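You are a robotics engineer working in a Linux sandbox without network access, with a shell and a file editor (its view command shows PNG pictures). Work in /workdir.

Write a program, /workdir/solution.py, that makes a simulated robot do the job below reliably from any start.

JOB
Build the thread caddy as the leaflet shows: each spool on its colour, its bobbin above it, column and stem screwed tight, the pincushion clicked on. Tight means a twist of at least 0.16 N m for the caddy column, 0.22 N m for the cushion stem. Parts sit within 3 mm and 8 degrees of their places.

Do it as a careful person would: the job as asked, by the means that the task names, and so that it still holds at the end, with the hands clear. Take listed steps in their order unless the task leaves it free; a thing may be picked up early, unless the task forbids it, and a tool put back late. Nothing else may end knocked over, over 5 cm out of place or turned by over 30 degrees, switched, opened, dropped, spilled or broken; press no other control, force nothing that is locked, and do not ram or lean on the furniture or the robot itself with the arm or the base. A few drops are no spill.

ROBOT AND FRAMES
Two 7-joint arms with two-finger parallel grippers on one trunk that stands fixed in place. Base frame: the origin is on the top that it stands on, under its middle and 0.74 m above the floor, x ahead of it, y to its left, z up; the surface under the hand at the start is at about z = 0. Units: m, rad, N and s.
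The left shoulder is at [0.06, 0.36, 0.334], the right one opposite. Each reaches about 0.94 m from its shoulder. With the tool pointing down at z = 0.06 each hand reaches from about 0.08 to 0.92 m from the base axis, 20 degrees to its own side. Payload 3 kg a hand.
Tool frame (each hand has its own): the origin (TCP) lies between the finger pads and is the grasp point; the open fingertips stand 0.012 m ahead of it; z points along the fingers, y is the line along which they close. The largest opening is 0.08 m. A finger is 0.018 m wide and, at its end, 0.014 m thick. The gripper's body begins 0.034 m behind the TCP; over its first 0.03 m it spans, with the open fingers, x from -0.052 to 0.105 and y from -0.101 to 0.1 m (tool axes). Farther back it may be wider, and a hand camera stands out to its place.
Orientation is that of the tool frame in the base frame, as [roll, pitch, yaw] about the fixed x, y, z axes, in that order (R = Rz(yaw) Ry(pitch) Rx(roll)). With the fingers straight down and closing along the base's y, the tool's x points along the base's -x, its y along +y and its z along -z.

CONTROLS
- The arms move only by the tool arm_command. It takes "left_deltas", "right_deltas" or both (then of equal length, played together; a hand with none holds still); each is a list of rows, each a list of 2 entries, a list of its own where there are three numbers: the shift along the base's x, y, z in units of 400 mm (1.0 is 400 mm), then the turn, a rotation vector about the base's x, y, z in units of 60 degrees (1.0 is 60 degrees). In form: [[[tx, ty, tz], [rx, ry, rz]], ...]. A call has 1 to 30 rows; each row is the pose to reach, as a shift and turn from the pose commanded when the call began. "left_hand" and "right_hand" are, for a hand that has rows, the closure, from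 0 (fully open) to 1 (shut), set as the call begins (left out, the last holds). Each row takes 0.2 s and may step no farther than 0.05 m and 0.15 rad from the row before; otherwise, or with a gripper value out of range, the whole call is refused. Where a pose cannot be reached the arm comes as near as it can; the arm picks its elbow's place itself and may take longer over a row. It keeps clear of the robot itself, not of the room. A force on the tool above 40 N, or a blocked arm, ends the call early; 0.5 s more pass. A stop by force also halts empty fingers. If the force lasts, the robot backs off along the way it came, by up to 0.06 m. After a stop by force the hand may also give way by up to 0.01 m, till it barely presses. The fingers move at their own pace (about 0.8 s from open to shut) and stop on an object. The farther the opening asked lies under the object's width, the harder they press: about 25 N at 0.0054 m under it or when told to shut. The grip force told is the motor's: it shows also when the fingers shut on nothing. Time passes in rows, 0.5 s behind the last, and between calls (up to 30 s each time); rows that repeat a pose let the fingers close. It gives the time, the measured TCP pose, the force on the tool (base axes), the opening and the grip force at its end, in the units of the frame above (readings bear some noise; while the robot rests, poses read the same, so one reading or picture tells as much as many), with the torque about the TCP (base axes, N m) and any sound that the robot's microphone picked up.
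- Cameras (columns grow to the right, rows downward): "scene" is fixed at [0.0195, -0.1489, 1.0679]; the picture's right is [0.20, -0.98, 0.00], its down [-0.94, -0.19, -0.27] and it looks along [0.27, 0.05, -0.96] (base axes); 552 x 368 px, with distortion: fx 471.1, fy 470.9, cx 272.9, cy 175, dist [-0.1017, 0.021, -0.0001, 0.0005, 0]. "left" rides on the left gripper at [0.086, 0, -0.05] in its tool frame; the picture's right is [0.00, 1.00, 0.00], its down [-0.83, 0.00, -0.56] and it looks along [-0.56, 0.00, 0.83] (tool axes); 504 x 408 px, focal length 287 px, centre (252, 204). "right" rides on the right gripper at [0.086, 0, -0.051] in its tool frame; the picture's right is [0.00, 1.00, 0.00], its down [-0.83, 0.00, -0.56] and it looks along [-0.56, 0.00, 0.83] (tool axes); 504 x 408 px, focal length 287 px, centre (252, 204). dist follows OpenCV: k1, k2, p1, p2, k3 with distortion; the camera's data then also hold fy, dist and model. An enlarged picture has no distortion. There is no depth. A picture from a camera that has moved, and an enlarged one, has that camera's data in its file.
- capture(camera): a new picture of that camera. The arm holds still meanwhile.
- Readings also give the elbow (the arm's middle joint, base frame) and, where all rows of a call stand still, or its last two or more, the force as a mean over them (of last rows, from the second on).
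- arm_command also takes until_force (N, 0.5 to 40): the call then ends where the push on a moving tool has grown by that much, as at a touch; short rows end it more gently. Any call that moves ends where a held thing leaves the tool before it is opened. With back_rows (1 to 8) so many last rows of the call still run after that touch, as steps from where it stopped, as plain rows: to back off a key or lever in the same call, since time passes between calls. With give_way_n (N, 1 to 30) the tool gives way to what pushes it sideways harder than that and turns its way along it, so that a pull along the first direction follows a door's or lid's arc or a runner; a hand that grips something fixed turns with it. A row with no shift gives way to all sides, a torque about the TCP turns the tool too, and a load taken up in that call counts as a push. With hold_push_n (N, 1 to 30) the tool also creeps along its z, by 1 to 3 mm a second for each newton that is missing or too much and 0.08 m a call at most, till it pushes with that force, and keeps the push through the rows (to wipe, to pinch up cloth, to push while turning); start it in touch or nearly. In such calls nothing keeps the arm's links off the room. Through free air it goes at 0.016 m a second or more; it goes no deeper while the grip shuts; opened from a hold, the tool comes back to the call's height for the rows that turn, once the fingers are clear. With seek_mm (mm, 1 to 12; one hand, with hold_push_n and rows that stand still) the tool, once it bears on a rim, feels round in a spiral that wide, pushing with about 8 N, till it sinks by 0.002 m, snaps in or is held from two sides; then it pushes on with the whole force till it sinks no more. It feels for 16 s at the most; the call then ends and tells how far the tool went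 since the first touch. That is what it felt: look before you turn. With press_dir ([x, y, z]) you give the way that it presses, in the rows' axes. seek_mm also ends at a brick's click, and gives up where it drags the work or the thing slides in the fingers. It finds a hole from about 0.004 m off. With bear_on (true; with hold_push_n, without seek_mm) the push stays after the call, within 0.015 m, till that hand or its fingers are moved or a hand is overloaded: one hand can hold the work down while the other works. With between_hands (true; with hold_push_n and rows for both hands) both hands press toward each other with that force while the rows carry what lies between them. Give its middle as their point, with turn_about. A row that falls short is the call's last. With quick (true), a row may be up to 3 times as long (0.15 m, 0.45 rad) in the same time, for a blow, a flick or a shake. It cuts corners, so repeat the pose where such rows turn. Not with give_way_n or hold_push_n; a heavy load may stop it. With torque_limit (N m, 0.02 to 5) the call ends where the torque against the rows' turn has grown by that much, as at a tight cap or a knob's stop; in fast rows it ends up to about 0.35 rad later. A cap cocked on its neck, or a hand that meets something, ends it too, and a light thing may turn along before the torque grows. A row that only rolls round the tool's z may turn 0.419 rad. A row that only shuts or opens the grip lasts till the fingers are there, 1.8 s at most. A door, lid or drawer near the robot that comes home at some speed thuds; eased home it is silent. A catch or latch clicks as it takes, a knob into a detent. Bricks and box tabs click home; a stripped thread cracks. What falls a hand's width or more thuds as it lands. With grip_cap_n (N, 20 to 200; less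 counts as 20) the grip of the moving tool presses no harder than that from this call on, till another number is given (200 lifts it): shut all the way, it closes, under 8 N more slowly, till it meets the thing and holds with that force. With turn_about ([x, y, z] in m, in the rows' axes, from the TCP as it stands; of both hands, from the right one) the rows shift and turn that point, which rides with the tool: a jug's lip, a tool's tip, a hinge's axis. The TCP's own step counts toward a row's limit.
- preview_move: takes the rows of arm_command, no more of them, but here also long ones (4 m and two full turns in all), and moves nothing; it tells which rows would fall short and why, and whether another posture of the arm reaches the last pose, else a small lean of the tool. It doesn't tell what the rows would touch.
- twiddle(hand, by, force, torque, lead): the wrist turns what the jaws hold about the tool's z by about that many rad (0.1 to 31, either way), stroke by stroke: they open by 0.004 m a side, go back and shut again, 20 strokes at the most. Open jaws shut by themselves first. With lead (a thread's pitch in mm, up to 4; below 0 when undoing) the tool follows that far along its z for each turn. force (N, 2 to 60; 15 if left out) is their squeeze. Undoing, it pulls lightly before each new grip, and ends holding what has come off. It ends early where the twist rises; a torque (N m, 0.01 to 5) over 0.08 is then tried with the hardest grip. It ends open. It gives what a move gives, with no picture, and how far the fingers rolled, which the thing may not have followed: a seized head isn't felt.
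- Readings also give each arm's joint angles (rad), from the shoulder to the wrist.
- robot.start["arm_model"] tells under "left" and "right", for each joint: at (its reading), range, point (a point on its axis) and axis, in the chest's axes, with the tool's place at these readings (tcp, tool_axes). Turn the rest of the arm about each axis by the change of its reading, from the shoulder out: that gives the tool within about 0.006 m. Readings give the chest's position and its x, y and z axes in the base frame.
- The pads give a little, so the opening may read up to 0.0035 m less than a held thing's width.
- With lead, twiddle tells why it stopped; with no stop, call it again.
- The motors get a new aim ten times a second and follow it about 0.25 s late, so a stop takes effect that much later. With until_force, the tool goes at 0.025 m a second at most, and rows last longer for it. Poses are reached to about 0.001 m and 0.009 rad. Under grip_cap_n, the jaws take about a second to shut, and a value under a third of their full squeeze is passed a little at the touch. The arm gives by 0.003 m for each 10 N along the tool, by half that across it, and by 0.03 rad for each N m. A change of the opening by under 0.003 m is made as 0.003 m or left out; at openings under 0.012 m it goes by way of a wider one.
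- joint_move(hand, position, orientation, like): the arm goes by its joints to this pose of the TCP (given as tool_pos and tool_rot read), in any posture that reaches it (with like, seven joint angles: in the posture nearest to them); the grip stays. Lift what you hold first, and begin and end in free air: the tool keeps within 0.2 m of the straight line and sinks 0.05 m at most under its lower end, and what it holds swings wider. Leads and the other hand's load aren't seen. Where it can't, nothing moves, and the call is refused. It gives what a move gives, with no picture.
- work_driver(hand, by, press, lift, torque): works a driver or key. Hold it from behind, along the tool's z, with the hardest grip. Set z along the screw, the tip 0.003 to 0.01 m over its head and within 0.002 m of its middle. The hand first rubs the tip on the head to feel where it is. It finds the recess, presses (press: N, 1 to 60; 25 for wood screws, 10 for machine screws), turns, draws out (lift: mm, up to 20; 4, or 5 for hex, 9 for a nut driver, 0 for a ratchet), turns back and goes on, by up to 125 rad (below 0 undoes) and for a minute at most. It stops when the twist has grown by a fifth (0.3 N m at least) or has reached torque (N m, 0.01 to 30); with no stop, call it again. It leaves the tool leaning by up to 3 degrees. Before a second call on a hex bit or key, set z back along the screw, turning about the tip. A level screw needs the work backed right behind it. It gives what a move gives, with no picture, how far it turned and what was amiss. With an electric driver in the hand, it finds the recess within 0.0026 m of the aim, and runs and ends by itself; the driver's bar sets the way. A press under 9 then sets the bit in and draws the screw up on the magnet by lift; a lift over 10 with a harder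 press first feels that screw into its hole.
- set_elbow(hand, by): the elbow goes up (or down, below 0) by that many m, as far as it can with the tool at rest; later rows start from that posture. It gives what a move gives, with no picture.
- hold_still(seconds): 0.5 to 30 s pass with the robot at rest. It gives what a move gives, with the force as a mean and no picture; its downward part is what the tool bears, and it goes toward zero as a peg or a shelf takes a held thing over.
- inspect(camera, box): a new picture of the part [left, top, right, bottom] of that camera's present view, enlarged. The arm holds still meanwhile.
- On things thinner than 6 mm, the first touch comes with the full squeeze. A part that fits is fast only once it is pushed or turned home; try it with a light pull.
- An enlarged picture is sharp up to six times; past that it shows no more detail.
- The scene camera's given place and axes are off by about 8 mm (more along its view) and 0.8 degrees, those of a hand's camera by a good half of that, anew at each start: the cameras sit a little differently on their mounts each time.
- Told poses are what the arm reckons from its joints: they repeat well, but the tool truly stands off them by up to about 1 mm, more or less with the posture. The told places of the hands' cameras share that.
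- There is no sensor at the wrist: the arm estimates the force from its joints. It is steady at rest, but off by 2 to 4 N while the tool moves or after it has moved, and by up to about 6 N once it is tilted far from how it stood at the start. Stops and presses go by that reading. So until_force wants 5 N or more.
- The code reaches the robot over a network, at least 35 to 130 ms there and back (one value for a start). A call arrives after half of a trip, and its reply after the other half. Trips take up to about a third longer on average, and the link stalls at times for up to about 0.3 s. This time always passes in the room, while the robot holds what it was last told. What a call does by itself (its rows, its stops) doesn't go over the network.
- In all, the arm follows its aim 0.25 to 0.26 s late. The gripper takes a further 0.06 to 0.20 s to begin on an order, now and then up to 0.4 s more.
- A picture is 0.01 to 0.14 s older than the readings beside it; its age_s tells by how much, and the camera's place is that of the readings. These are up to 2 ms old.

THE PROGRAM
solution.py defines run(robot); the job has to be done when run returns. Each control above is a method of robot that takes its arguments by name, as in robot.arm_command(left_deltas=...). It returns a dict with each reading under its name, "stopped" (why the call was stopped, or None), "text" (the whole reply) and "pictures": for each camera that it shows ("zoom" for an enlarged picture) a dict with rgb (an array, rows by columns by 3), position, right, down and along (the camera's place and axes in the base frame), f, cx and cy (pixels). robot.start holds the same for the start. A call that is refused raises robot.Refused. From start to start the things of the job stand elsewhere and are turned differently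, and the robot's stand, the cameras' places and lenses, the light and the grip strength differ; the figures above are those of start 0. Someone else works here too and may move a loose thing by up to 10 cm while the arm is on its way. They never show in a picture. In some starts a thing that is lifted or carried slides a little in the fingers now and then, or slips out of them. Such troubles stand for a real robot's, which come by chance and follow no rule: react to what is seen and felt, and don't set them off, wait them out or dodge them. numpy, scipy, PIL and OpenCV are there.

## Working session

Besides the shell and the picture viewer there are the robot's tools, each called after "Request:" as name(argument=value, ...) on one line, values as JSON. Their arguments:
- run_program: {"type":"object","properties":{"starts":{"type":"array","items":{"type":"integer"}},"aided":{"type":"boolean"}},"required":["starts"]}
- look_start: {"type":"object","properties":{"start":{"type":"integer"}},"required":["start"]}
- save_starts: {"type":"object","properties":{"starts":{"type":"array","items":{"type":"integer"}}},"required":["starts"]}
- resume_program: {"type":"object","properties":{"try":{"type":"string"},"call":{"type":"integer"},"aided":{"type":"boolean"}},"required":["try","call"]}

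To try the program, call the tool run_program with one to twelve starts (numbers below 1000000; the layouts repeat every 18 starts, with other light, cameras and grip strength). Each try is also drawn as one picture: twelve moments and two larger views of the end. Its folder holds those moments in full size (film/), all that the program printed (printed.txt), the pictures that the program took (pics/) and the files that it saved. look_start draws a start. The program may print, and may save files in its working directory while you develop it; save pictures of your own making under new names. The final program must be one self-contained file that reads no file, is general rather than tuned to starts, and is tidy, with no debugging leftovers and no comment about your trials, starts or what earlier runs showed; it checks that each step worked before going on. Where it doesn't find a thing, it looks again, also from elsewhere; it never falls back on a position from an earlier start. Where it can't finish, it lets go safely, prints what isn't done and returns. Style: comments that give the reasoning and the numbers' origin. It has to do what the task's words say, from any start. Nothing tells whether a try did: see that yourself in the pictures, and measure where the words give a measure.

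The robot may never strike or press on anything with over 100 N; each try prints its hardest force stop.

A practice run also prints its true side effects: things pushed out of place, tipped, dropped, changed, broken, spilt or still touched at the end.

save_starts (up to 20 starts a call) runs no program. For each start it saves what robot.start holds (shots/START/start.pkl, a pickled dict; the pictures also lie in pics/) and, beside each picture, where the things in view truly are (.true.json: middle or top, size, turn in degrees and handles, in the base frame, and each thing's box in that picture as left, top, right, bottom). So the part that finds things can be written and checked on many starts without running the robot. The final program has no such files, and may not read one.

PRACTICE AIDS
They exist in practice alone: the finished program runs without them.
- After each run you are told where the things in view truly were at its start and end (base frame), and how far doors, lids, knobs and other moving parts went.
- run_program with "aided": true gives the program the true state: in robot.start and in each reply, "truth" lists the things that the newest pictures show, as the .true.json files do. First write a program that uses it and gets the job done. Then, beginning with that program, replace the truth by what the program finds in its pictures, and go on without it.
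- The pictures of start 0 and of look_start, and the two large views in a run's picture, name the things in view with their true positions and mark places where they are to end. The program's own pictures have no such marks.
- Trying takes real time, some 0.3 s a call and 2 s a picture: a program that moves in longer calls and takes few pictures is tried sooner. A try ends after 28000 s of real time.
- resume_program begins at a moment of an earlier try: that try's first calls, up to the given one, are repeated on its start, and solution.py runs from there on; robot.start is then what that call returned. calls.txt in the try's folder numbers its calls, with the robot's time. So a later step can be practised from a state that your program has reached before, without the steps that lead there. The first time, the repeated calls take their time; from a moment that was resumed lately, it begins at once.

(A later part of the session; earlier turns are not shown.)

```bash
cd /workdir; cat src/30_find.py src/40_chain.py src/50_scene.py
```

```text
# ---------------------------------------------------------------- finding things

def search(view, part, rests, count):
    """Hints (score, pose) where the part may rest in one of these attitudes. The
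    picture is laid flat on the level of the part's top outline, where that outline
    has the same shape everywhere, and is correlated with it."""
    level = rests[0](part.face * Z if abs(rests[0].axis[2]) > 0.9 else part.middle)[2]
    height = view.eye[2] - level
    size = max(0.5 * MM, 0.9 * height / view.f, part.radius / 45)
    corners = view.on_level(CORNERS[:4, 1:] * view.size, level)[:, :2]
    low = np.maximum(corners.min(0), view.eye[:2] - 1.4 * height)
    shape = ((np.minimum(corners.max(0), view.eye[:2] + 1.4 * height) - low) / size).astype(int)
    if shape.min() < 8:
        return []
    lens = np.array([[view.f, 0, view.centre[0]], [0, view.f, view.centre[1]], [0, 0, 1]])
    warp = lens @ view.camera.R.T @ np.c_[size * X, size * Y, np.r_[low, level] - view.eye]
    smooth = cv2.GaussianBlur(view.log, (0, 0), max(0.1, 0.5 * size * view.f / height - 0.4))
    flat = cv2.warpPerspective(smooth, warp, tuple(shape), flags=cv2.INTER_LINEAR | cv2.WARP_INVERSE_MAP,
                               borderValue=(np.nan,) * 3)
    field, scores = np.nan_to_num(edge_field(flat)), []
    for rest in rests:
        points, tangents = part.edges(rest, 10 * Z, size / 2)
        on_level = np.abs(rest(points)[:, 2] - level) < 3.5 * MM
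        points, tangents = rest(points[on_level])[:, :2], unit((tangents[on_level] @ rest.R.T)[:, :2])
        n = int(np.abs(points).max() / size) + 2
        cell = np.round(points / size).astype(int) + n
        stencil = np.zeros((2 * n + 1, 2 * n + 1, 2), np.float32)
        np.add.at(stencil, (cell[:, 1], cell[:, 0]), -doubled(tangents) / len(points))
        scores.append(cv2.matchTemplate(np.pad(field, ((n, n), (n, n), (0, 0))), stencil, cv2.TM_CCORR))
    best, which = np.max(scores, 0), np.argmax(scores, 0)
    apart = np.ones((int(part.radius / size) | 1,) * 2)
    peaks = np.argwhere((best == cv2.dilate(best, apart)) & (best > 0.2))
    peaks = peaks[np.argsort(-best[tuple(peaks.T)])[:count]]
    return [(best[i, j], rests[which[i, j]].shifted(np.r_[low + size * np.array([j, i]), 0])) for i, j in peaks]


def support(views, part, pose, others):
    """The agreement of the better half of the views that show enough of the part."""
    scores = np.array([agreement(v, part, pose, others) for v in views])
    scores = np.sort(scores[scores != 0])[::-1]
    return scores[:len(scores) // 2 + 1].mean() if len(scores) else 0.0


def confirm(views, part, pose, others):
    """Refines a rough pose in all the views that show it; gives its support and the pose."""
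    showing = [v for v in views if v.shows(pose(part.middle)[None])[0]]
    near = [o for o in others if norm(o.pose.p - pose.p) < 0.2]
    pose = fit(showing, part, pose, [4 * MM, 4 * MM, 2 * MM, 0, 0, 0.15], near, window=3 * MM)
    return support(showing, part, pose, near), pose


def find(views, part, rests, others, count=1):
    """The best borne-out poses (support, pose) of things of this shape, clear of the others."""
    clusters = []
    for score, pose in sorted((h for v in views for h in search(v, part, rests, 2 * count + 4)), key=lambda h: -h[0]):
        if not any(o.covers(pose(part.middle)) for o in others):
            near = [c for c in clusters if norm(c[1](part.middle) - pose(part.middle)) < part.radius / 2]
            if near:
                near[0][0] += score
            else:
                clusters.append([score, pose])
    found = []
    for _, pose in sorted(clusters, key=lambda c: -c[0])[:count + 5]:
        found.append(confirm(views, part, pose, others))
    found.sort(key=lambda f: -f[0])
    middles = [pose(part.middle) for _, pose in found]
    return [f for i, f in enumerate(found) if all(norm(middles[i] - m) > part.radius for m in middles[:i])][:count]


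def upright(yaws=(0,), z=0.002):
    return [Pose(z * Z, spin(Z, yaw)) for yaw in yaws]


def standing(part):
    return upright(np.radians(np.arange(0, 120, 8)) if part.keyed else (0,))


def fallen(part):
    """The ways in which it can lie on its side. It rests on its two widest
    rings, so the stem's cap lifts its axis by 8 degrees."""
    slope, yaws = (0.14 if part.kind == "stem" else 0.0), np.radians(np.arange(0, 180 if part.colour else 360, 10))
    poses = [Pose(0 * Z, spin(Z, yaw) @ spin(Y, np.pi / 2 - slope)) for yaw in yaws]
    return [resting(part, pose.shifted(-pose(part.middle)), 0.002) for pose in poses]


def resting(part, pose, level):
    return pose.shifted((level - pose(part.skin)[:, 2].min()) * Z)


def tint(views, points, normals, others=()):
    """The median colour at points of a surface, from the views that face them
    well enough, scaled so that brightness drops out."""
    rgb = [np.zeros((0, 3))]
    for view in views:
        facing = points[dot(unit(view.eye - points), normals) > 0.3]
        rgb.append(view.colours(facing[view.shows(facing, others)]))
    rgb = np.vstack(rgb)
    return np.median(rgb / (rgb.max(1, keepdims=True) + 1), 0) if len(rgb) else np.full(3, np.nan)


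def thread_tint(views, part, pose, others):
    """A bobbin's ends have its colour; a spool shows it only on its side."""
    if part.kind == "bobbin":
        points = np.vstack([circle(6.7 * MM, h) for h in (0, part.length)])
        normals = np.repeat([-Z, Z], len(points) // 2, 0)
    else:
        points = np.vstack([circle(14 * MM, h * MM) for h in (16, 22, 28, 34)])
        normals = unit(points * [1, 1, 0])
    return tint(views, pose(points), normals @ pose.R.T, others)


def unlike(tints, colours):
    """A table of how unlike each tint is to each colour. Sheen whitens a thread
    by its angle to the camera, so the hue counts for more than the saturation."""
    def code(rgb):
        chroma = np.asarray(rgb) @ np.array([[1, 0], [-0.5, 0.866], [-0.5, -0.866]])
        return np.c_[unit(chroma), norm(chroma)]
    return np.nan_to_num(norm(code(tints)[:, None] - code([TINTS[c] for c in colours])) ** 2, nan=1.0)


def by_dots(views, pose, pegs):
    """A base or tier fits its outline at several turns; the dots' colours tell the right one."""
    tints = [tint(views, pose(at + circle(8 * MM, 0)), Z) for at in pegs.values()]
    misfit = [np.trace(unlike(np.roll(tints, -k, 0), pegs)) for k in range(len(pegs))]
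    return pose * Pose(0 * Z, spin(Z, 2 * np.pi * np.argmin(misfit) / len(pegs)))


def calibrate(views, base):
    """The error of a hand camera's mount, from its pictures of the base: the shift
    and turn for which they all show the base in one place. Also gives that place."""
    sightings = []
    for view in views:
        for score, pose in search(view, base, [Pose(0 * Z, base.pose.R)], 1):
            if score > 0.45 and norm(pose.p - base.pose.p) < 0.04:
                pose = fit([view], base, pose, [0.01, 0.01, 0.01, 0.02, 0.02, 0.05], window=3 * MM)
                if agreement(view, base, pose) > 0.55:
                    sightings.append((view, match(view, base, pose, 0.5 * MM)))

    def errors(x):
        # A view is good to a thousandth of its distance; the task gives the mounts' errors as 5 mm and 0.5 degrees.
        pose = base.pose.nudged(np.r_[x[6:9], 0, 0, x[9]])
        for view, _ in sightings:
            view.set_mount(x[:6])
        seen = [misses(view, pose, m) * np.sqrt(6 / len(m[0])) / (0.001 * norm(view.told.p - base.pose.p))
                for view, m in sightings]
        return np.concatenate([*seen, x[:3] / (5 * MM), x[3:6] / 0.009, [pose.p[2] / (0.5 * MM)]])

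    x = least_squares(errors, np.zeros(10), x_scale=1e-3).x
    for view in views:
        view.set_mount(x[:6])
    return x[:6], base.pose.nudged(np.r_[x[6:9], 0, 0, x[9]])


# ---------------------------------------------------------------- the arms' shape and reach

def angle_about(axis, a, b):
    return np.arctan2(dot(np.cross(a, b), axis), dot(a, b) - dot(a, axis) * dot(b, axis))


def two_turns(k1, k2, a, b, branch):
    """Angles for which spin(k1) spin(k2) a = b (Paden and Kahan's second problem)."""
    c, n = k1 @ k2, np.cross(k1, k2)
    u = (dot(b, k1) - c * dot(a, k2)) / (1 - c * c)
    v = (dot(a, k2) - c * dot(b, k1)) / (1 - c * c)
    w = branch * np.sqrt((dot(a, a) - u * u - v * v - 2 * u * v * c) / (n @ n))
    between = u[..., None] * k1 + v[..., None] * k2 + w[..., None] * n
    return angle_about(k1, between, b), angle_about(k2, a, between)


class Chain:
    """An arm's kinematics, from the joint axes that robot.start tells."""

    def __init__(self, start, hand):
        model, chest = start["arm_model"][hand], np.array(start["chest position"])
        self.at = np.array(model["at"])
        self.low, self.high = np.array(model["range"]).T
        self.points, self.axes = np.array(model["point"]) + chest, unit(np.array(model["axis"]))
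        self.tool = Pose(model["tcp"] + chest, Rotation.from_matrix(np.array(model["tool_axes"]).T).as_matrix())
        self.shoulder = self.points[1]

    def forward(self, q):
        """TCP, tool axes and joint points for one posture or many."""
        R, t, joints = np.eye(3), np.zeros(q.shape[:-1] + (3,)), []
        for i in range(7):
            joints.append(apply(R, self.points[i]) + t)
            R = R @ spin(self.axes[i], q[..., i] - self.at[i])
            t = joints[-1] - apply(R, self.points[i])
        return apply(R, self.tool.p) + t, R @ self.tool.R, np.stack(joints, -2)

    def pose(self, q):
        return Pose(*self.forward(q)[:2])

    def postures(self, pose):
        """All postures for a tool pose. Once the last joint is chosen, the wrist's
        place fixes the elbow angle and the other joints follow in closed form."""
        last, wrist_branch, shoulder_branch = (
            g.ravel() for g in np.meshgrid(np.linspace(self.low[6], self.high[6], 200), [1, -1], [1, -1]))
        S, E, W, F = self.points[[1, 3, 5, 6]]
        k = self.axes
        R7 = pose.R @ self.tool.R.T
        R6 = R7 @ spin(k[6], self.at[6] - last)
        wrist = pose.p + R7 @ (F - self.tool.p) + apply(R6, W - F)
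        a, b = S - E, W - E
        bend = angle_about(k[3], a, b)
        with np.errstate(invalid="ignore"):
            d4 = np.sign(bend) * np.arccos((a @ a + b @ b - norm(wrist - S) ** 2) / (2 * norm(a) * norm(b))) - bend
            R4 = spin(k[3], d4)
            d5, d6 = two_turns(k[4], k[5], apply(flip(R6), S - wrist), apply(flip(R4), a) - b, wrist_branch)
            R3 = R6 @ flip(R4 @ spin(k[4], d5) @ spin(k[5], d6))
            d1, d2 = two_turns(k[0], k[1], k[2], apply(R3, k[2]), shoulder_branch)
            d3 = angle_about(k[2], k[3], apply(flip(spin(k[0], d1) @ spin(k[1], d2)) @ R3, k[3]))
        middle = (self.low + self.high) / 2
        q = middle + wrap(np.c_[d1, d2, d3, d4, d5, d6, last - self.at[6]] + self.at - middle)
        return q[self.slack(q) > 0.06]

    def slack(self, q):
        return np.minimum(q - self.low, self.high - q).min(-1)

    def strain(self, q):
        """0 for a relaxed posture: elbow up, wrist not rolled over, joints off their stops."""
        near_stop = np.clip(0.3 - np.minimum(q - self.low, self.high - q), 0, None)
        return 0.5 * q[..., 2] ** 2 + 0.2 * q[..., 4] ** 2 + 40 * (near_stop ** 2).sum(-1)

    def follow(self, q, pose):
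        """The posture for the pose that is nearest to q; None if the arm would have to swing round."""
        postures = self.postures(pose)
        apart = norm(postures - q)
        return postures[apart.argmin()] if len(postures) and apart.min() < 1.2 else None

    def balls(self, q):
        """The links as balls (x, y, z, radius): the first seven are shoulder and upper
        arm, then come elbow, forearm and wrist. The joints' housings stand out sideways."""
        _, R, joints = self.forward(q)
        S, knuckle, E, W, F = joints[[1, 2, 3, 5, 6]]
        across, turned = [], np.eye(3)
        for axis, angle in zip(self.axes, q - self.at):
            across.append(turned @ axis)
            turned = turned @ spin(axis, angle)
        limbs = ((S - 0.072 * across[1], S + 0.072 * across[1], 0.058, 3), (0.75 * S + 0.25 * knuckle, knuckle, 0.06, 4),
                 (E - 0.055 * across[3], E + 0.055 * across[3], 0.058, 2), (E, W + 0.078 * across[5], 0.053, 7),
                 (0.5 * (E + W), W, 0.05, 4), (F - 0.107 * R[:, 2], F, 0.048, 3))
        return np.array([(*(a + (b - a) * k / (n - 1)), r) for a, b, r, n in limbs for k in range(n)])


# The hand in tool axes, measured in side views: palm, the box on its back,
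# the camera, the camera's bar and the wrist's flange with its handle.
HAND_BOXES = np.array([[(-0.020, -0.101, -0.105), (0.020, 0.101, -0.034)],
                       [(-0.052, -0.016, -0.085), (-0.020, 0.016, -0.045)],
                       [(0.072, -0.020, -0.085), (0.108, 0.020, -0.050)],
                       [(0.020, -0.008, -0.100), (0.080, 0.008, -0.064)],
                       [(-0.045, -0.105, -0.160), (0.045, 0.105, -0.100)]])
AMPLE = 0.04  # more room than this makes no difference


def hand_boxes(gap):
    return np.vstack([HAND_BOXES, finger_boxes(gap)])


def lowest(tool, boxes):
    return (tool.p[2] + np.where(CORNERS, boxes[:, 1:], boxes[:, :1]) @ tool.R[2]).min()


def clearance(tool, boxes, balls, floor=-1.0):
    """Least distance, up to AMPLE, from boxes in tool axes to the balls and the floor."""
    bottom = lowest(tool, boxes)
    balls = balls[balls[:, 2] + balls[:, 3] > bottom - AMPLE]
    centres = np.ascontiguousarray(tool.local(balls[:, :3]).T, np.float32)
    middle, half = boxes.mean(1).astype(np.float32), ((boxes[:, 1] - boxes[:, 0]) / 2).astype(np.float32)
    outside = np.maximum(np.abs(centres - middle[..., None]) - half[..., None], 0)
    distance = np.sqrt(np.einsum("bin,bin->bn", outside, outside).min(0)) - balls[:, 3]
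    return min(bottom - floor, distance.min(initial=AMPLE))


def gap_between(a, b):
    """Least distance, up to AMPLE, between two sets of balls."""
    b = b[b[:, 2] + b[:, 3] > (a[:, 2] - a[:, 3]).min() - AMPLE]
    return (cdist(a[:, :3], b[:, :3]) - a[:, 3:] - b[:, 3]).min(initial=AMPLE)


def as_balls(points, radius=0.0):
    return np.c_[points, np.full(len(points), radius)]


# ---------------------------------------------------------------- what stands on the table

TRAY_FLOOR = 0.004
LARGE_FIRST = ("tier", "stem", "column", "cushion", "spool", "bobbin")  # a large part's detail can pass for a small one
FOUND = 0.5  # support; a part that is there has 0.6 to 0.9, a chance likeness up to 0.4
# The robot's own fixed parts: the camera post with its foot and cross bar, and the arms' pedestals.
POST = np.vstack([as_balls(Solid([(60, 0), (60, 70)]).skin(0.01)),
                  as_balls(np.linspace((-0.1, 0, 0.1), (0.06, 0, 0.1), 9), 0.04),
                  as_balls(np.linspace((-0.01, 0, 0.12), (-0.14, 0, 0.65), 19), 0.045)])
PEDESTAL = np.vstack([as_balls(Solid([(78, 0), (78, 140), (62, 165), (62, 330)], at=(0.004, 0, 0)).skin(0.01)),
                      as_balls(np.array(list(itertools.product(np.linspace(-0.15, 0.01, 17), (-0.087, 0.087),
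                                                               (0.008, 0.02)))), 0.008),
                      as_balls(np.linspace((-0.1, 0, 0.03), (-0.03, 0, 0.05), 5), 0.07)])
# Room that the hands leave free, in a tray's axes: behind the left one for the leaflet
# (A3, leaning back at 60 degrees), beside the right one for the heap of cloth.
LEAFLET_ROOM = np.array([(0.15 + 0.5 * s + max(0, s - 0.3), y, 0.87 * min(s, 0.3))
                         for s in np.arange(0, 0.4, 0.012) for y in np.arange(-0.26, 0.35, 0.015)])
CLOTH_ROOM = Solid([(125, 0), (115, 30), (65, 115)], at=(0.105, -0.28, 0)).skin(0.012)


class Scene:
    def __init__(self):
        self.base = Part("base")
        self.base.fitted = True
        column = Part("column", None, self.base, BASE_TOP * Z, 0.009)
        self.tier = Part("tier", None, column, COLUMN_TOP * Z, 0.034)
        stem = Part("stem", None, self.tier, HUB_TOP * Z, 0.008)
        cushion = Part("cushion", None, stem, CAP_TOP * Z, 0.008)

        def threads(anchor, pegs):
            return [Part(kind, colour, anchor, pegs[colour] + z * Z, PEG_LENGTH - z)
                    for kind, z in (("spool", 0), ("bobbin", SPOOL_LENGTH)) for colour in reversed(pegs)]

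        self.parts = [column, *threads(self.base, LOWER), self.tier, stem, *threads(self.tier, UPPER), cushion]
        self.trays, self.surveyed = [], False
        self.fixed = POST

    def things(self, but=None):
        return [p for p in (self.base, *self.parts) if p.pose is not None and p is not but]

    def near(self, point, but=None):
        """The things that could cover this point from a camera."""
        return [p for p in self.things(but) if norm((p.pose.p - point)[:2]) < 0.15 + p.radius]

    def balls(self, but=None):
        return np.vstack([self.fixed, *(as_balls(p.pose(p.skin)) for p in self.things(but) + self.trays)])

    def floor(self, point):
        inside = any(np.all(np.abs(t.pose.local(point)[:2]) < Rim.half) for t in self.trays)
        return TRAY_FLOOR if inside else 0.0

    @property
    def safe_level(self):
        """Hands travel above every loose part, since someone may have moved one."""
        if not self.surveyed:
            return 0.29  # the leaflet is the tallest thing
        return max((p.skin[:, 2].max() for p in self.parts if not p.fitted), default=0.05)

    def assembly(self, piece):
        """A piece of the caddy with all that is fitted on it, as one part."""
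        whole = piece.at(piece.pose)
        whole.solids = [solid.moved(piece.pose.local(p.pose(solid.at)))
                        for p in self.things() if p.fitted and p.rests_on(piece) for solid in p.solids]
        return whole

    def move_caddy(self, piece, pose):
        """Takes a new measure of one piece of the caddy. All of it shifts along; what rests on the piece turns too."""
        old = piece.pose
        turned = spin(Z, bearing(pose.R[:, 0]) - bearing(old.R[:, 0]))
        for part in self.things():
            if part.fitted:
                R = turned if part.rests_on(piece) else np.eye(3)
                part.pose = Pose(pose.p + R @ (part.pose.p - old.p), R @ part.pose.R)

    def find_base(self, views):
        """Finds the base anew, in the one view that shows it best: until the cameras are
        calibrated, views don't agree. If spools hide its dots, it is taken to have turned the least."""
        base, rests = self.base, upright(np.radians(np.arange(0, 72, 6)), 0)
        score, pose, view = max(((*f, v) for v in views for f in find([v], base, rests, [])),
                                key=lambda f: f[0], default=(0, None, None))
        if score < FOUND:
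            raise Setback("the base is not to be seen")
        pose = Pose(at_height(pose.p, 0), pose.R)
        if any(p.fitted for p in self.parts if p.colour):
            pose = min((pose * Pose(0 * Z, spin(Z, k * 2 * np.pi / 5)) for k in range(5)),
                       key=lambda p: base.apart(p, base.pose))
        else:
            pose = by_dots([view], pose, LOWER)
        base.pose = base.pose or pose
        self.move_caddy(base, pose)

    def check(self, views):
        """Measures the base and the loose parts again, and forgets the places of those that are gone."""
        score, pose = confirm(views, self.base, self.base.pose, self.things(self.base))
        if score > FOUND:
            self.move_caddy(self.base, Pose(at_height(pose.p, 0), pose.R))
        else:
            self.find_base(views)
        for part in self.things():
            if not (part.fitted or part.on_pin):
                score, pose = confirm(views, part, part.pose, self.things(part))
                part.pose = Pose(at_height(pose.p, part.pose.p[2]), pose.R) if score > FOUND else None

    def find_parts(self, views):
        """Finds the parts as they are laid out, standing."""
        for kind in LARGE_FIRST:
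            wanted = [p for p in self.parts if p.kind == kind]
            found = find(views, wanted[0], standing(wanted[0]), self.things(), len(wanted))
            # The cushion's plain round outline needs more support: a few other things have one like it.
            self.assign(views, wanted, [pose for score, pose in found if score > (0.75 if kind == "cushion" else FOUND)])

    def hunches(self, views, wanted):
        """Poses, standing or fallen, in which these parts of one kind may be; the likeliest first."""
        part = wanted[0]
        attitudes = [standing(part)] if part.kind in ("tier", "cushion") else [standing(part), fallen(part)]
        found = [f for rests in attitudes for f in find(views, part, rests, self.things(), len(wanted) + 1)]
        return [resting(part, pose, self.floor(pose(part.middle)))
                for score, pose in sorted(found, key=lambda f: -f[0]) if score > 0.2]

    def assign(self, views, wanted, poses):
        """Tells which of these parts of one kind is in which pose, by their colours."""
        pairs = zip(poses, wanted)
        if poses and wanted[0].colour:
            twins = [wanted[0].at(pose) for pose in poses]
            tints = [thread_tint(views, t, t.pose, [o for o in self.things() + twins if o is not t]) for t in twins]
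            chosen = linear_sum_assignment(unlike(tints, [p.colour for p in wanted]))
            pairs = [(poses[i], wanted[j]) for i, j in zip(*chosen)]
        for pose, part in pairs:
            pose = resting(part, pose, self.floor(min(pose(part.skin), key=lambda point: point[2])))
            part.pose = by_dots(views, pose, UPPER) if part.keyed else pose

    def find_trays(self, views):
        """The leaflet's print can pass for a tray, but only the trays flank the base."""
        tray, yaw = Part("tray"), bearing(self.base.pose.R[:, 0])
        found = find(views, tray, upright(yaw + np.radians(np.arange(-25, 26, 2.5)), 0), [self.base], 4)
        for side, room in ((1, LEAFLET_ROOM), (-1, CLOTH_ROOM)):
            for score, pose in found:
                ahead, beside, _ = self.base.pose.local(pose.p)
                if score > 0.6 and abs(ahead) < 0.2 and 0.15 < side * beside < 0.45:
                    self.trays.append(tray.at(Pose(at_height(pose.p, 0), pose.R)))
                    self.fixed = np.vstack([self.fixed, as_balls(pose(room), 3 * MM)])
                    break
        self.surveyed = True
```

```bash
cd /workdir; cat src/75_look.py dev/trace.py dev/e12.py dev/mk.sh; ls runs/021_start22; cat runs/021_start22/log.txt | tail -60
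```

```text
# ---------------------------------------------------------------- close looks

FINE = 0.4 * MM  # half the width of an edge in an enlarged picture
SEEN = 0.45  # agreement; from close by, a part that is there has 0.6 or more, a chance likeness up to 0.3


def measure_level(view, part, expected, reach, spread, others):
    """Where a part is that can only have slid and turned on its support."""
    turning = part.keyed or abs(expected.axis[2]) < 0.9
    angles = np.arange(-0.26, 0.27, 0.02) if turning else [0]
    guesses = [expected.nudged(np.r_[0, 0, 0, 0, 0, angle]) for angle in angles]
    return measure(view, part, expected, guesses, lattice(reach, FINE * X, FINE * Y),
                   [reach, reach, spread, 0, 0, 0.2 * turning], others)


def measure_again(view, part, expected, reach, spread, others):
    pose = measure_level(view, part, expected, reach, spread, others)
    if agreement(view, part, pose, others) < SEEN:
        raise Setback(f"the {part.name} is not where it was")
    return pose


def recognise(view, part, hunch, others):
    """The pose of a lost part near the hunch, or None. It may be propped on a tray's rim or a neighbour."""
    level = measure_level(view, part, hunch, 8 * MM, 2 * MM, others)
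    middle, floor = level(part.middle), hunch(part.skin)[:, 2].min()
    tilted = [Pose(middle, spin(toward(a), tilt) @ level.R) * Pose(-part.middle)
              for a in HEADINGS[::3] for tilt in (0.07, 0.14, 0.21, 0.3, 0.4)]
    propped = measure(view, part, level, [resting(part, pose, floor) for pose in tilted],
                      lattice(5 * MM, FINE * X, FINE * Y), [5 * MM] * 3 + [0.2] * 3, others)
    score, pose = max((agreement(view, part, level, others), level),
                      (agreement(view, part, propped, others) - 0.08, propped), key=lambda option: option[0])
    return pose if score > FOUND else None


def surroundings(part, pose):
    """Points that frame the part with 12 mm to spare."""
    return pose(part.skin + 0.012 * unit(part.skin - part.middle))


def locate(arm, part, reach):
    """Measures a loose part from where the hand stands."""
    view = arm.look(surroundings(part, part.pose))
    part.pose = measure_again(view, part, part.pose, reach, 0.5 * MM, arm.scene.near(part.pose.p, part))


def check_grip(arm):
    if arm.load and arm.gap < 0.4 * GRIPS[arm.load.kind][1]:
        part, arm.load = arm.load, None
        raise Setback(f"the {part.name} is not in the fingers")


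def measure_hold(arm):
    """How the load sits in the fingers. It can only have slid or swung in the pads' plane;
    a wide search follows if a narrow one leaves doubt."""
    check_grip(arm)
    part, tool, expected = arm.load, arm.tool, arm.tool * arm.hold
    view = arm.look(np.vstack([expected(part.skin), tool(circle(0.02, 0.01))]))
    spread = [3 * MM, 3 * MM if part.keyed else MM, 3 * MM, 0.005, 0.1, 0.1 if part.keyed else 0.005]
    closing, sight = tool.R[:, 1], unit(expected(part.middle) - view.eye)
    sideways = (fit([view], part, expected, spread, axes=tool.R).p - expected.p) @ closing * closing
    for reach, swing in ((0.005, 0.2), (0.014, 0.8)):
        guesses = [tool * Pose(0 * Z, spin(Y, angle)) * arm.hold for angle in np.arange(-swing, swing, 0.02)]
        shifts = sideways + lattice(reach, FINE * np.cross(sight, closing), 1.5 * MM * sight)
        pose = measure(view, part, expected, guesses, shifts, spread, axes=tool.R)
        if (score := agreement(view, part, pose)) > 0.7:
            break
    if score < SEEN:
        raise Setback(f"the {part.name} is not seen in the fingers")
    arm.hold = tool.inverse() * pose


def upright_at(arm, place):
    """The tool pose in which the load stands at the place; only a keyed part takes its turn too."""
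    now = arm.tool * arm.hold
    return Pose(place.p, place.R if arm.load.keyed else shortest_turn(now.axis, Z) @ now.R) * arm.hold.inverse()


def lookout(arm, start, points, others):
    """The free tool pose nearest to start from which neither the others nor the load hide the points."""
    space = Space(arm)
    shifts = [r * toward(a) + h * Z for r in np.arange(0, 0.11, 0.02) for a in HEADINGS[::3] for h in (0, 0.025, 0.05)]
    for pose in (start.shifted(shift) for shift in sorted(shifts, key=norm)):
        load = [arm.load.at(pose * arm.hold)] if arm.load else []
        if arm.view_from(pose).shows(points, others + load).all():
            q = arm.chain.follow(arm.q, pose)
            if q is not None and np.all(space.room(q, arm.boxes()) > (6 * MM, 0)):
                return pose
    return start


def measure_anchor(arm, part):
    """Measures the piece of the caddy that the part goes on, round the part's pin. The
    whole assembly can't be mistaken, but its parts have play; so the piece alone has the last word."""
    scene, anchor = arm.scene, part.anchor
    view = arm.look(part.home(np.vstack([circle(0.035, h) for h in (part.pin - 0.04, part.pin + 0.005)])))
    carrier = anchor if anchor.keyed else anchor.anchor
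    others = [p for p in scene.near(anchor.pose.p) if not (p.fitted and p.rests_on(carrier))] + arm.carried
    # Its true height is known, but the arm's reckoning of it may be off by some 0.7 mm.
    expected = carrier.pose.shifted(-scene.base.pose.p[2] * Z)
    scene.move_caddy(carrier, measure_again(view, scene.assembly(carrier), expected, 4 * MM, 0.7 * MM, others))
    others = scene.near(anchor.pose.p, anchor) + arm.carried
    spread = [0.5 * MM, 0.5 * MM, 0.3 * MM, 0, 0, 0.01 * anchor.keyed]
    scene.move_caddy(anchor, fit([view], anchor, anchor.pose, spread, others, window=0.6 * MM))


def top_of(part):
    return part.home(circle(min(part.radius, 0.01), part.length, 8))


def look_at_pin(arm, part):
    """How the part sits on its pin, or None if it isn't there."""
    home, others = part.home, arm.scene.near(part.home.p, part)
    view = arm.look(surroundings(part, home))
    shifts = lattice(1.3 * MM, FINE * X, FINE * Y)[:, None] + lattice(6 * MM, FINE * Z)
    pose = measure(view, part, home, [home], shifts.reshape(-1, 3),
                   [0.6 * MM, 0.6 * MM, 5 * MM, 0, 0, 0.1 * part.keyed], others)
    return pose if agreement(view, part, pose, others) > SEEN else None


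def check_seat(arm, part):
    """Looks whether the part has come to sit on its place; if so, it counts as fitted."""
    arm.move(lookout(arm, arm.aim, top_of(part), arm.scene.near(part.home.p, part)))
    part.pose = look_at_pin(arm, part)
    if part.pose is None or norm(part.pose.p - part.home.p) > 2.5 * MM:
        raise Setback(f"the {part.name} does not sit on its place")
    part.pose, part.fitted = Pose(part.home.p, part.pose.R), True




# ======== dev tracing
import pickle,time,functools,traceback
np.set_printoptions(precision=2,suppress=True,linewidth=200)
T0=time.time(); LOG=open('log.txt','w'); NSHOT=[0]; NCALL=[0]
def log(*a): print(*a,file=LOG,flush=True)
def P(p): return f"[{p.p[0]*1000:.1f} {p.p[1]*1000:.1f} {p.p[2]*1000:.1f} | ax {np.degrees(p.R[0,2]):.1f} {np.degrees(p.R[1,2]):.1f} | yaw {np.degrees(bearing(p.R[:,0])):.1f}]" if p else 'None'
def H(p): return f"[{p.p[0]*1000:.2f} {p.p[1]*1000:.2f} {p.p[2]*1000:.2f} | sw {np.degrees(np.arctan2(p.R[0,2],-p.R[2,2])):.1f} side {np.degrees(np.arcsin(p.R[1,2])):.1f}]"
_call=Arm.call
def call(self,control,**a):
    NCALL[0]+=1
    try: r=_call(self,control,**a)
    except Exception as e: log('  REFUSED',NCALL[0],control,e); raise
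    if control=='preview_move':
        if 'short' in r['text']: log('  PREVIEW',r['text'])
    elif control not in('capture','inspect'):
        o={k:v for k,v in a.items() if not k.endswith('deltas') and k not in('hand','position','orientation','like','press_dir')}
        dq=np.abs(self.q-a['like']).max() if 'like' in a else 0
        log(f"  c{NCALL[0]} t{r.get('time',0):.0f} {self.hand[0]} {control[:5]} {o or ''} -> {self.tool.p*1000} gap {self.gap*1000:.1f} F{self.read('ft_force')} g{self.read('grasp_force'):.0f}",f'dq {dq:.2f}' if dq>.15 else '',(r['stopped'] or '')[:150])
        rest=' '.join(l for l in r['text'].split('\n') if not l.startswith(('left_','right_','chest','time','left joints','right joints','stopped')) and 'head pan' not in l and 'stops so far' not in l)
        if rest.strip(): log('     TEXT',rest[:300])
    return r
Arm.call=call
_look=Arm.look
def look(self,points=None):
    v=_look(self,points)
    pic=dict(rgb=v.rgb,f=v.f,cx=v.centre[0]+.5,cy=v.centre[1]+.5,position=v.told.p,right=v.told.R[:,0],down=v.told.R[:,1],along=v.told.R[:,2])
    sc=self.scene
    pic.update(cam=self.hand,tag='full' if points is None else 'zoom',read={k:x for k,x in self.readings.items() if k.startswith(('left_','right_'))},mount=self.mount,truth=self.readings.get('truth'),
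       scene={p.name:(p.pose.p,p.pose.R,p.fitted) for p in sc.things()},load=self.load and (self.load.name,self.hold.p,self.hold.R))
    pickle.dump(pic,open('shot%03d.pkl'%NSHOT[0],'wb')); log(f'  shot {NSHOT[0]} f {v.f:.0f}'); v.n=NSHOT[0]; NSHOT[0]+=1
    return v
Arm.look=look
def dump_state(job,name='state.pkl'):
    sc=job.scene
    pickle.dump(dict(mounts=[a.mount for a in job.arms],parts={p.name:(p.pose.p,p.pose.R,p.fitted) for p in sc.things()},trays=[(t.pose.p,t.pose.R) for t in sc.trays],fixed=sc.fixed),open(name,'wb'))
def part_named(job,n): return next(p for p in job.scene.parts if p.name==n)
def wrapped(f,name,after,before=None):
    def g(*a,**k):
        if before: before(*a,**k)
        t=time.process_time()
        try: r=f(*a,**k)
        except Setback as e:
            if not getattr(e,'seen',0): log('  SETBACK in',name,':',e,f'(last agreement {LAST[0]:.2f})'); e.seen=1
            raise
        g.dt=time.process_time()-t
        try: after and after(r,*a,**k)
        except Exception as e: log('trace error',name,repr(e))
        return r
    return g
def traced(cls,name,after=None,before=None):
    if cls is None: globals()[name]=wrapped(globals()[name],name,after,before)
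    else: setattr(cls,name,wrapped(getattr(cls,name),name,after,before))
def desc(w): 
    return f"{w.arm.hand[0]} {w.cost:.2f} hd {np.degrees(bearing(-w.tool.R[:,0])):4.0f} p {np.arcsin(-w.tool.R[2,0]):.2f} d{w.drop*1000:.0f}"
LAST=[0]
_agreement=agreement
def agreement(*a,**k): LAST[0]=_agreement(*a,**k); return LAST[0]
traced(None,'locate',lambda r,arm,part,reach: log(f'  LOCATE {LAST[0]:.2f}',part.name,P(part.pose)))
traced(None,'measure_hold',lambda r,arm: log(f'  HOLD {LAST[0]:.2f}',H(arm.hold)))
traced(None,'measure_anchor',lambda r,arm,part: log(f'  ANCHOR {LAST[0]:.2f}',P(part.anchor.pose)))
MEAS=[None]
traced(None,'measure',lambda r,*a,**k: MEAS.__setitem__(0,r))
traced(None,'check_seat',lambda r,arm,part: log(f'  SEAT {LAST[0]:.2f}',(MEAS[0].p-part.home.p)*1000,P(part.pose)))
traced(None,'plan',lambda r,arms,part: log('  PLAN',part.name,r and (r.part.name,desc(r.take),desc(r.put),P(r.spot)),f'{plan.dt:.1f}s'))
traced(None,'destination',lambda r,*a: log('  DEST',P(r[0]),desc(r[1])))
traced(None,'lookout',lambda r,arm,start,*a: norm(r.p-start.p)>0 and log('  LOOKOUT',(r.p-start.p)*1000))
traced(Arm,'feel',lambda r,*a: log(f'  FEEL left {r*1000:.1f}'))
traced(Job,'fit',None,lambda job,part: (log('==== ',part.name),log(f'  wall {time.time()-T0:.0f} cpu {time.process_time():.0f}')))
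traced(Job,'advance')
traced(None,'recognise',lambda r,v,part,h,o: log('  RECOGNISE',part.kind,h(part.middle)*1000,f'lean {np.degrees(h.lean):.0f} ->',r and (r(part.middle)*1000,f'lean {np.degrees(r.lean):.0f} brg {np.degrees(bearing(r.axis)):.0f}','%.2f'%agreement(v,part,r,o)),f'last {LAST[0]:.2f} {recognise.dt:.1f}s'))
traced(None,'look_at_pin',lambda r,arm,part: r is None and log(f'  NOT ON PIN {LAST[0]:.2f}'))
def _stock(r,job,*a):
    for p in job.scene.things():
        if not p.fitted or p.keyed: log('    ',p.name,P(p.pose))
    log('  MISSING',[p.name for p in job.missing])
traced(Job,'survey',lambda r,job: (dump_state(job),log('MOUNTS',[a.mount*1000 for a in job.arms]),_stock(r,job)))
traced(Job,'recover',_stock,lambda job,w: log('  RECOVER'))


class Proxy:
    def __init__(s,robot,start): s._r=robot; s.start=start
    def __getattr__(s,k): return getattr(s._r,k)
def resumed(robot,st,state):
    job=Job(Proxy(robot,pickle.load(open(f'/workdir/shots/{st}/start.pkl','rb'))))
    job.arms[0].readings.update(robot.start); D=pickle.load(open(state,'rb')); sc=job.scene
    for a,m in zip(job.arms,D['mounts']): a.mount=m; a.aim=a.tool
    for p in (sc.base,*sc.parts):
        if p.name in D['parts']: x,R,p.fitted=D['parts'][p.name]; p.pose=Pose(x,R)
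    sc.trays=[Part('tray').at(Pose(*x)) for x in D['trays']]; sc.fixed=D['fixed']; sc.surveyed=True
    return job


def run(robot):
    job=resumed(robot,22,'/workdir/runs/017_start22/state.pkl')
    for name,tilt in (('orange bobbin',1.0),('stem',.3),('red spool',.45),('teal spool',-.45),('column',.25)):
        part=part_named(job,name); log('==== ',name)
        try:
            way=ways_to_take(job.arms,part,(-.5,) if 'bobbin' in name else TILTS[:3])[0]; arm=way.arm
            grip(part,way); arm.move(arm.aim.shifted(.035*Z))
            arm.move(arm.aim*Pose(0*Z,spin(Y,-tilt))); arm.set_gap(.06); arm.load=None; arm.rise()
        except Setback as e: print(name,e)
    log('==== ','recover'); print('calls',NCALL[0])
    dump_state(job,'dropped.pkl')
    job.recover(part_named(job,'column')); dump_state(job)
#!/bin/bash
cat /workdir/src/[0-8]*.py "$@" > /workdir/solution.py
calls.txt
dropped.pkl
film
film.png
log.txt
pics
printed.txt
shot000.pkl
shot001.pkl
shot002.pkl
shot003.pkl
shot004.pkl
shot005.pkl
shot006.pkl
shot007.pkl
shot008.pkl
shot009.pkl
shot010.pkl
shot011.pkl
shot012.pkl
shot013.pkl
shot014.pkl
shot015.pkl
shot016.pkl
solution.py
  c39 t137 r joint  -> [341.2  83.2 189.2] gap 38.5 F[-0.8 -1.  -2.1] g0  
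  shot 5 f 1159
  LOCATE 0.77 teal spool [341.2 82.8 3.8 | ax 0.0 0.0 | yaw 1.3]
  c42 t139 r arm_c  -> [341.3  82.7  78.9] gap 38.5 F[ 0.2 -0.6  1. ] g0  
  shot 6 f 597
  LOCATE 0.80 teal spool [341.3 82.6 4.1 | ax 0.0 0.0 | yaw 1.3]
  c44 t140 r arm_c  -> [341.5  83.2  70.9] gap 38.5 F[0.5 0.5 1.1] g0  
  c45 t141 r arm_c  -> [341.3  82.8  70.6] gap 38.5 F[0.3 0.3 0.9] g0  
  c46 t142 r arm_c {'until_force': 7} -> [341.6  83.   66.6] gap 38.5 F[ 0.5 -0.2 -0.1] g0  stopped in row 4 (right hand): the force on the tool changed by as much as was asked; the commanded pose now lies on the row's line, as far along as t
  c47 t143 r arm_c {'until_force': 7} -> [341.   82.3  66.3] gap 38.5 F[-0.4  0.1 -0.1] g0  stopped in row 2 (right hand): the force on the tool changed by as much as was asked; the commanded pose now lies on the row's line, as far along as t
  FEEL left 17.2
====  column
  c48 t144 r arm_c  -> [340.8  81.9 156.2] gap 38.5 F[-0.5 -0.1 -1.1] g0  
  c49 t148 r joint  -> [ 645.3 -347.2  504. ] gap 38.5 F[ 0.3 -0.7 -0.6] g0 dq 0.21 
  c50 t151 r joint  -> [ 247.5 -790.9  712.7] gap 38.5 F[-0.4  0.4 -1.1] g0  
  c51 t153 l arm_c {'left_hand': 0.48750000000000004} -> [246.9 790.3 713. ] gap 41.0 F[ 0.  -0.5 -0.3] g0  
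  c52 t154 l joint  -> [355.8 779.4 579.6] gap 41.0 F[-0.1  0.4 -0.7] g0  
  c53 t156 l joint  -> [414.  696.3 419. ] gap 41.0 F[0.4 0.7 1. ] g0  
  c54 t158 l joint  -> [368.6 595.9 234.6] gap 41.0 F[ 0.6 -0.1 -0.2] g0  
  shot 7 f 998
  LOCATE 0.78 column [368.4 596.4 4.0 | ax 0.0 0.0 | yaw -1.4]
  c57 t159 l arm_c  -> [368.9 596.6 151.1] gap 41.0 F[1.4 0.4 1.4] g0  
  shot 8 f 547
  LOCATE 0.74 column [368.5 596.4 4.1 | ax 0.0 0.0 | yaw -1.4]
  c59 t160 l arm_c  -> [368.4 596.2 143.1] gap 41.0 F[-0.5  0.   0.6] g0  
  c60 t163 l arm_c {'until_force': 7} -> [368.  596.5  95.5] gap 41.0 F[-1.3  0.7  1.5] g0  
  FEEL left 0.4
  c61 t164 l arm_c {'left_hand': 1.0} -> [367.9 596.5  95.5] gap 28.4 F[-1.2  0.8  1.7] g38  
  c62 t165 l arm_c  -> [368.2 596.5 129.8] gap 28.4 F[ 0.  -0.6 -0.7] g38  
  c63 t166 l arm_c  -> [368.6 596.  129.9] gap 28.4 F[ 0.2 -0.5 -2.6] g38  
  c64 t167 l arm_c {'left_hand': 0.25} -> [368.6 596.1 129.8] gap 59.8 F[ 0.6 -0.5 -1.6] g0  
  c65 t168 l arm_c  -> [368.6 596.  150. ] gap 59.8 F[ 0.9 -0.9 -1.5] g0  
====  recover
  RECOVER
  c66 t169 l hold_ {'seconds': 1.0} -> [368.6 596.1 150.2] gap 59.8 F[ 0.8 -1.1 -1. ] g0  
  c67 t171 l joint  -> [434.7 494.6 237.8] gap 59.8 F[ 0.4  0.1 -1.8] g0  
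  c68 t173 l joint  -> [400.3 450.5 360.5] gap 59.8 F[-0.4  1.5  1.7] g0  
  shot 9 f 287
  c70 t175 l joint  -> [400.  119.8 360. ] gap 59.8 F[-1.4  0.7  1. ] g0  
  shot 10 f 287
  c72 t177 l joint  -> [418.9  69.  356.2] gap 59.8 F[-0.8  0.4  0.3] g0  
  c73 t180 l joint  -> [419.8   0.1 370.2] gap 59.8 F[ 0.   0.1 -0.1] g0  
  shot 11 f 287
  c75 t182 l joint  -> [469.9 216.6 379.9] gap 59.8 F[ 0.1 -1.   0.6] g0  
  c76 t184 l joint  -> [419.5 399.2 369.9] gap 59.8 F[ 0.4 -0.5 -0.2] g0  
  shot 12 f 287
  c78 t186 l joint  -> [449.3 546.1 510. ] gap 59.8 F[ 1.7 -0.9 -1.1] g0  
  c79 t188 l joint  -> [382.3 723.2 597.5] gap 59.8 F[ 1.5 -1.2 -0.1] g0  
  c80 t190 l joint  -> [246.7 791.1 712.9] gap 59.8 F[-0.3  0.2 -0.1] g0  
  c81 t192 r joint  -> [ 452.8 -567.3  561.1] gap 38.5 F[ 0.5 -0.4 -0.7] g0  
  c82 t195 r joint  -> [ 399.7 -300.3  360.1] gap 38.5 F[ 1.1 -1.9 -1. ] g0  
  shot 13 f 287
  c84 t197 r joint  -> [400.2   0.2 360.5] gap 38.5 F[ 1.  -1.4 -0.6] g0  
  shot 14 f 287
  c86 t199 r joint  -> [426.8  89.7 359.6] gap 38.5 F[ 0.9 -2.  -0.5] g0  
  c87 t202 r joint  -> [420.  200.2 370.9] gap 38.5 F[ 0.3 -0.6 -0.2] g0  
  shot 15 f 287
  c89 t204 r joint  -> [477.8 -43.9 406.5] gap 38.5 F[ 1.   2.1 -0.6] g0  
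  c90 t205 r joint  -> [ 419.9 -250.6  370.5] gap 38.5 F[-1.3  0.8  0.6] g0  
  shot 16 f 287
```

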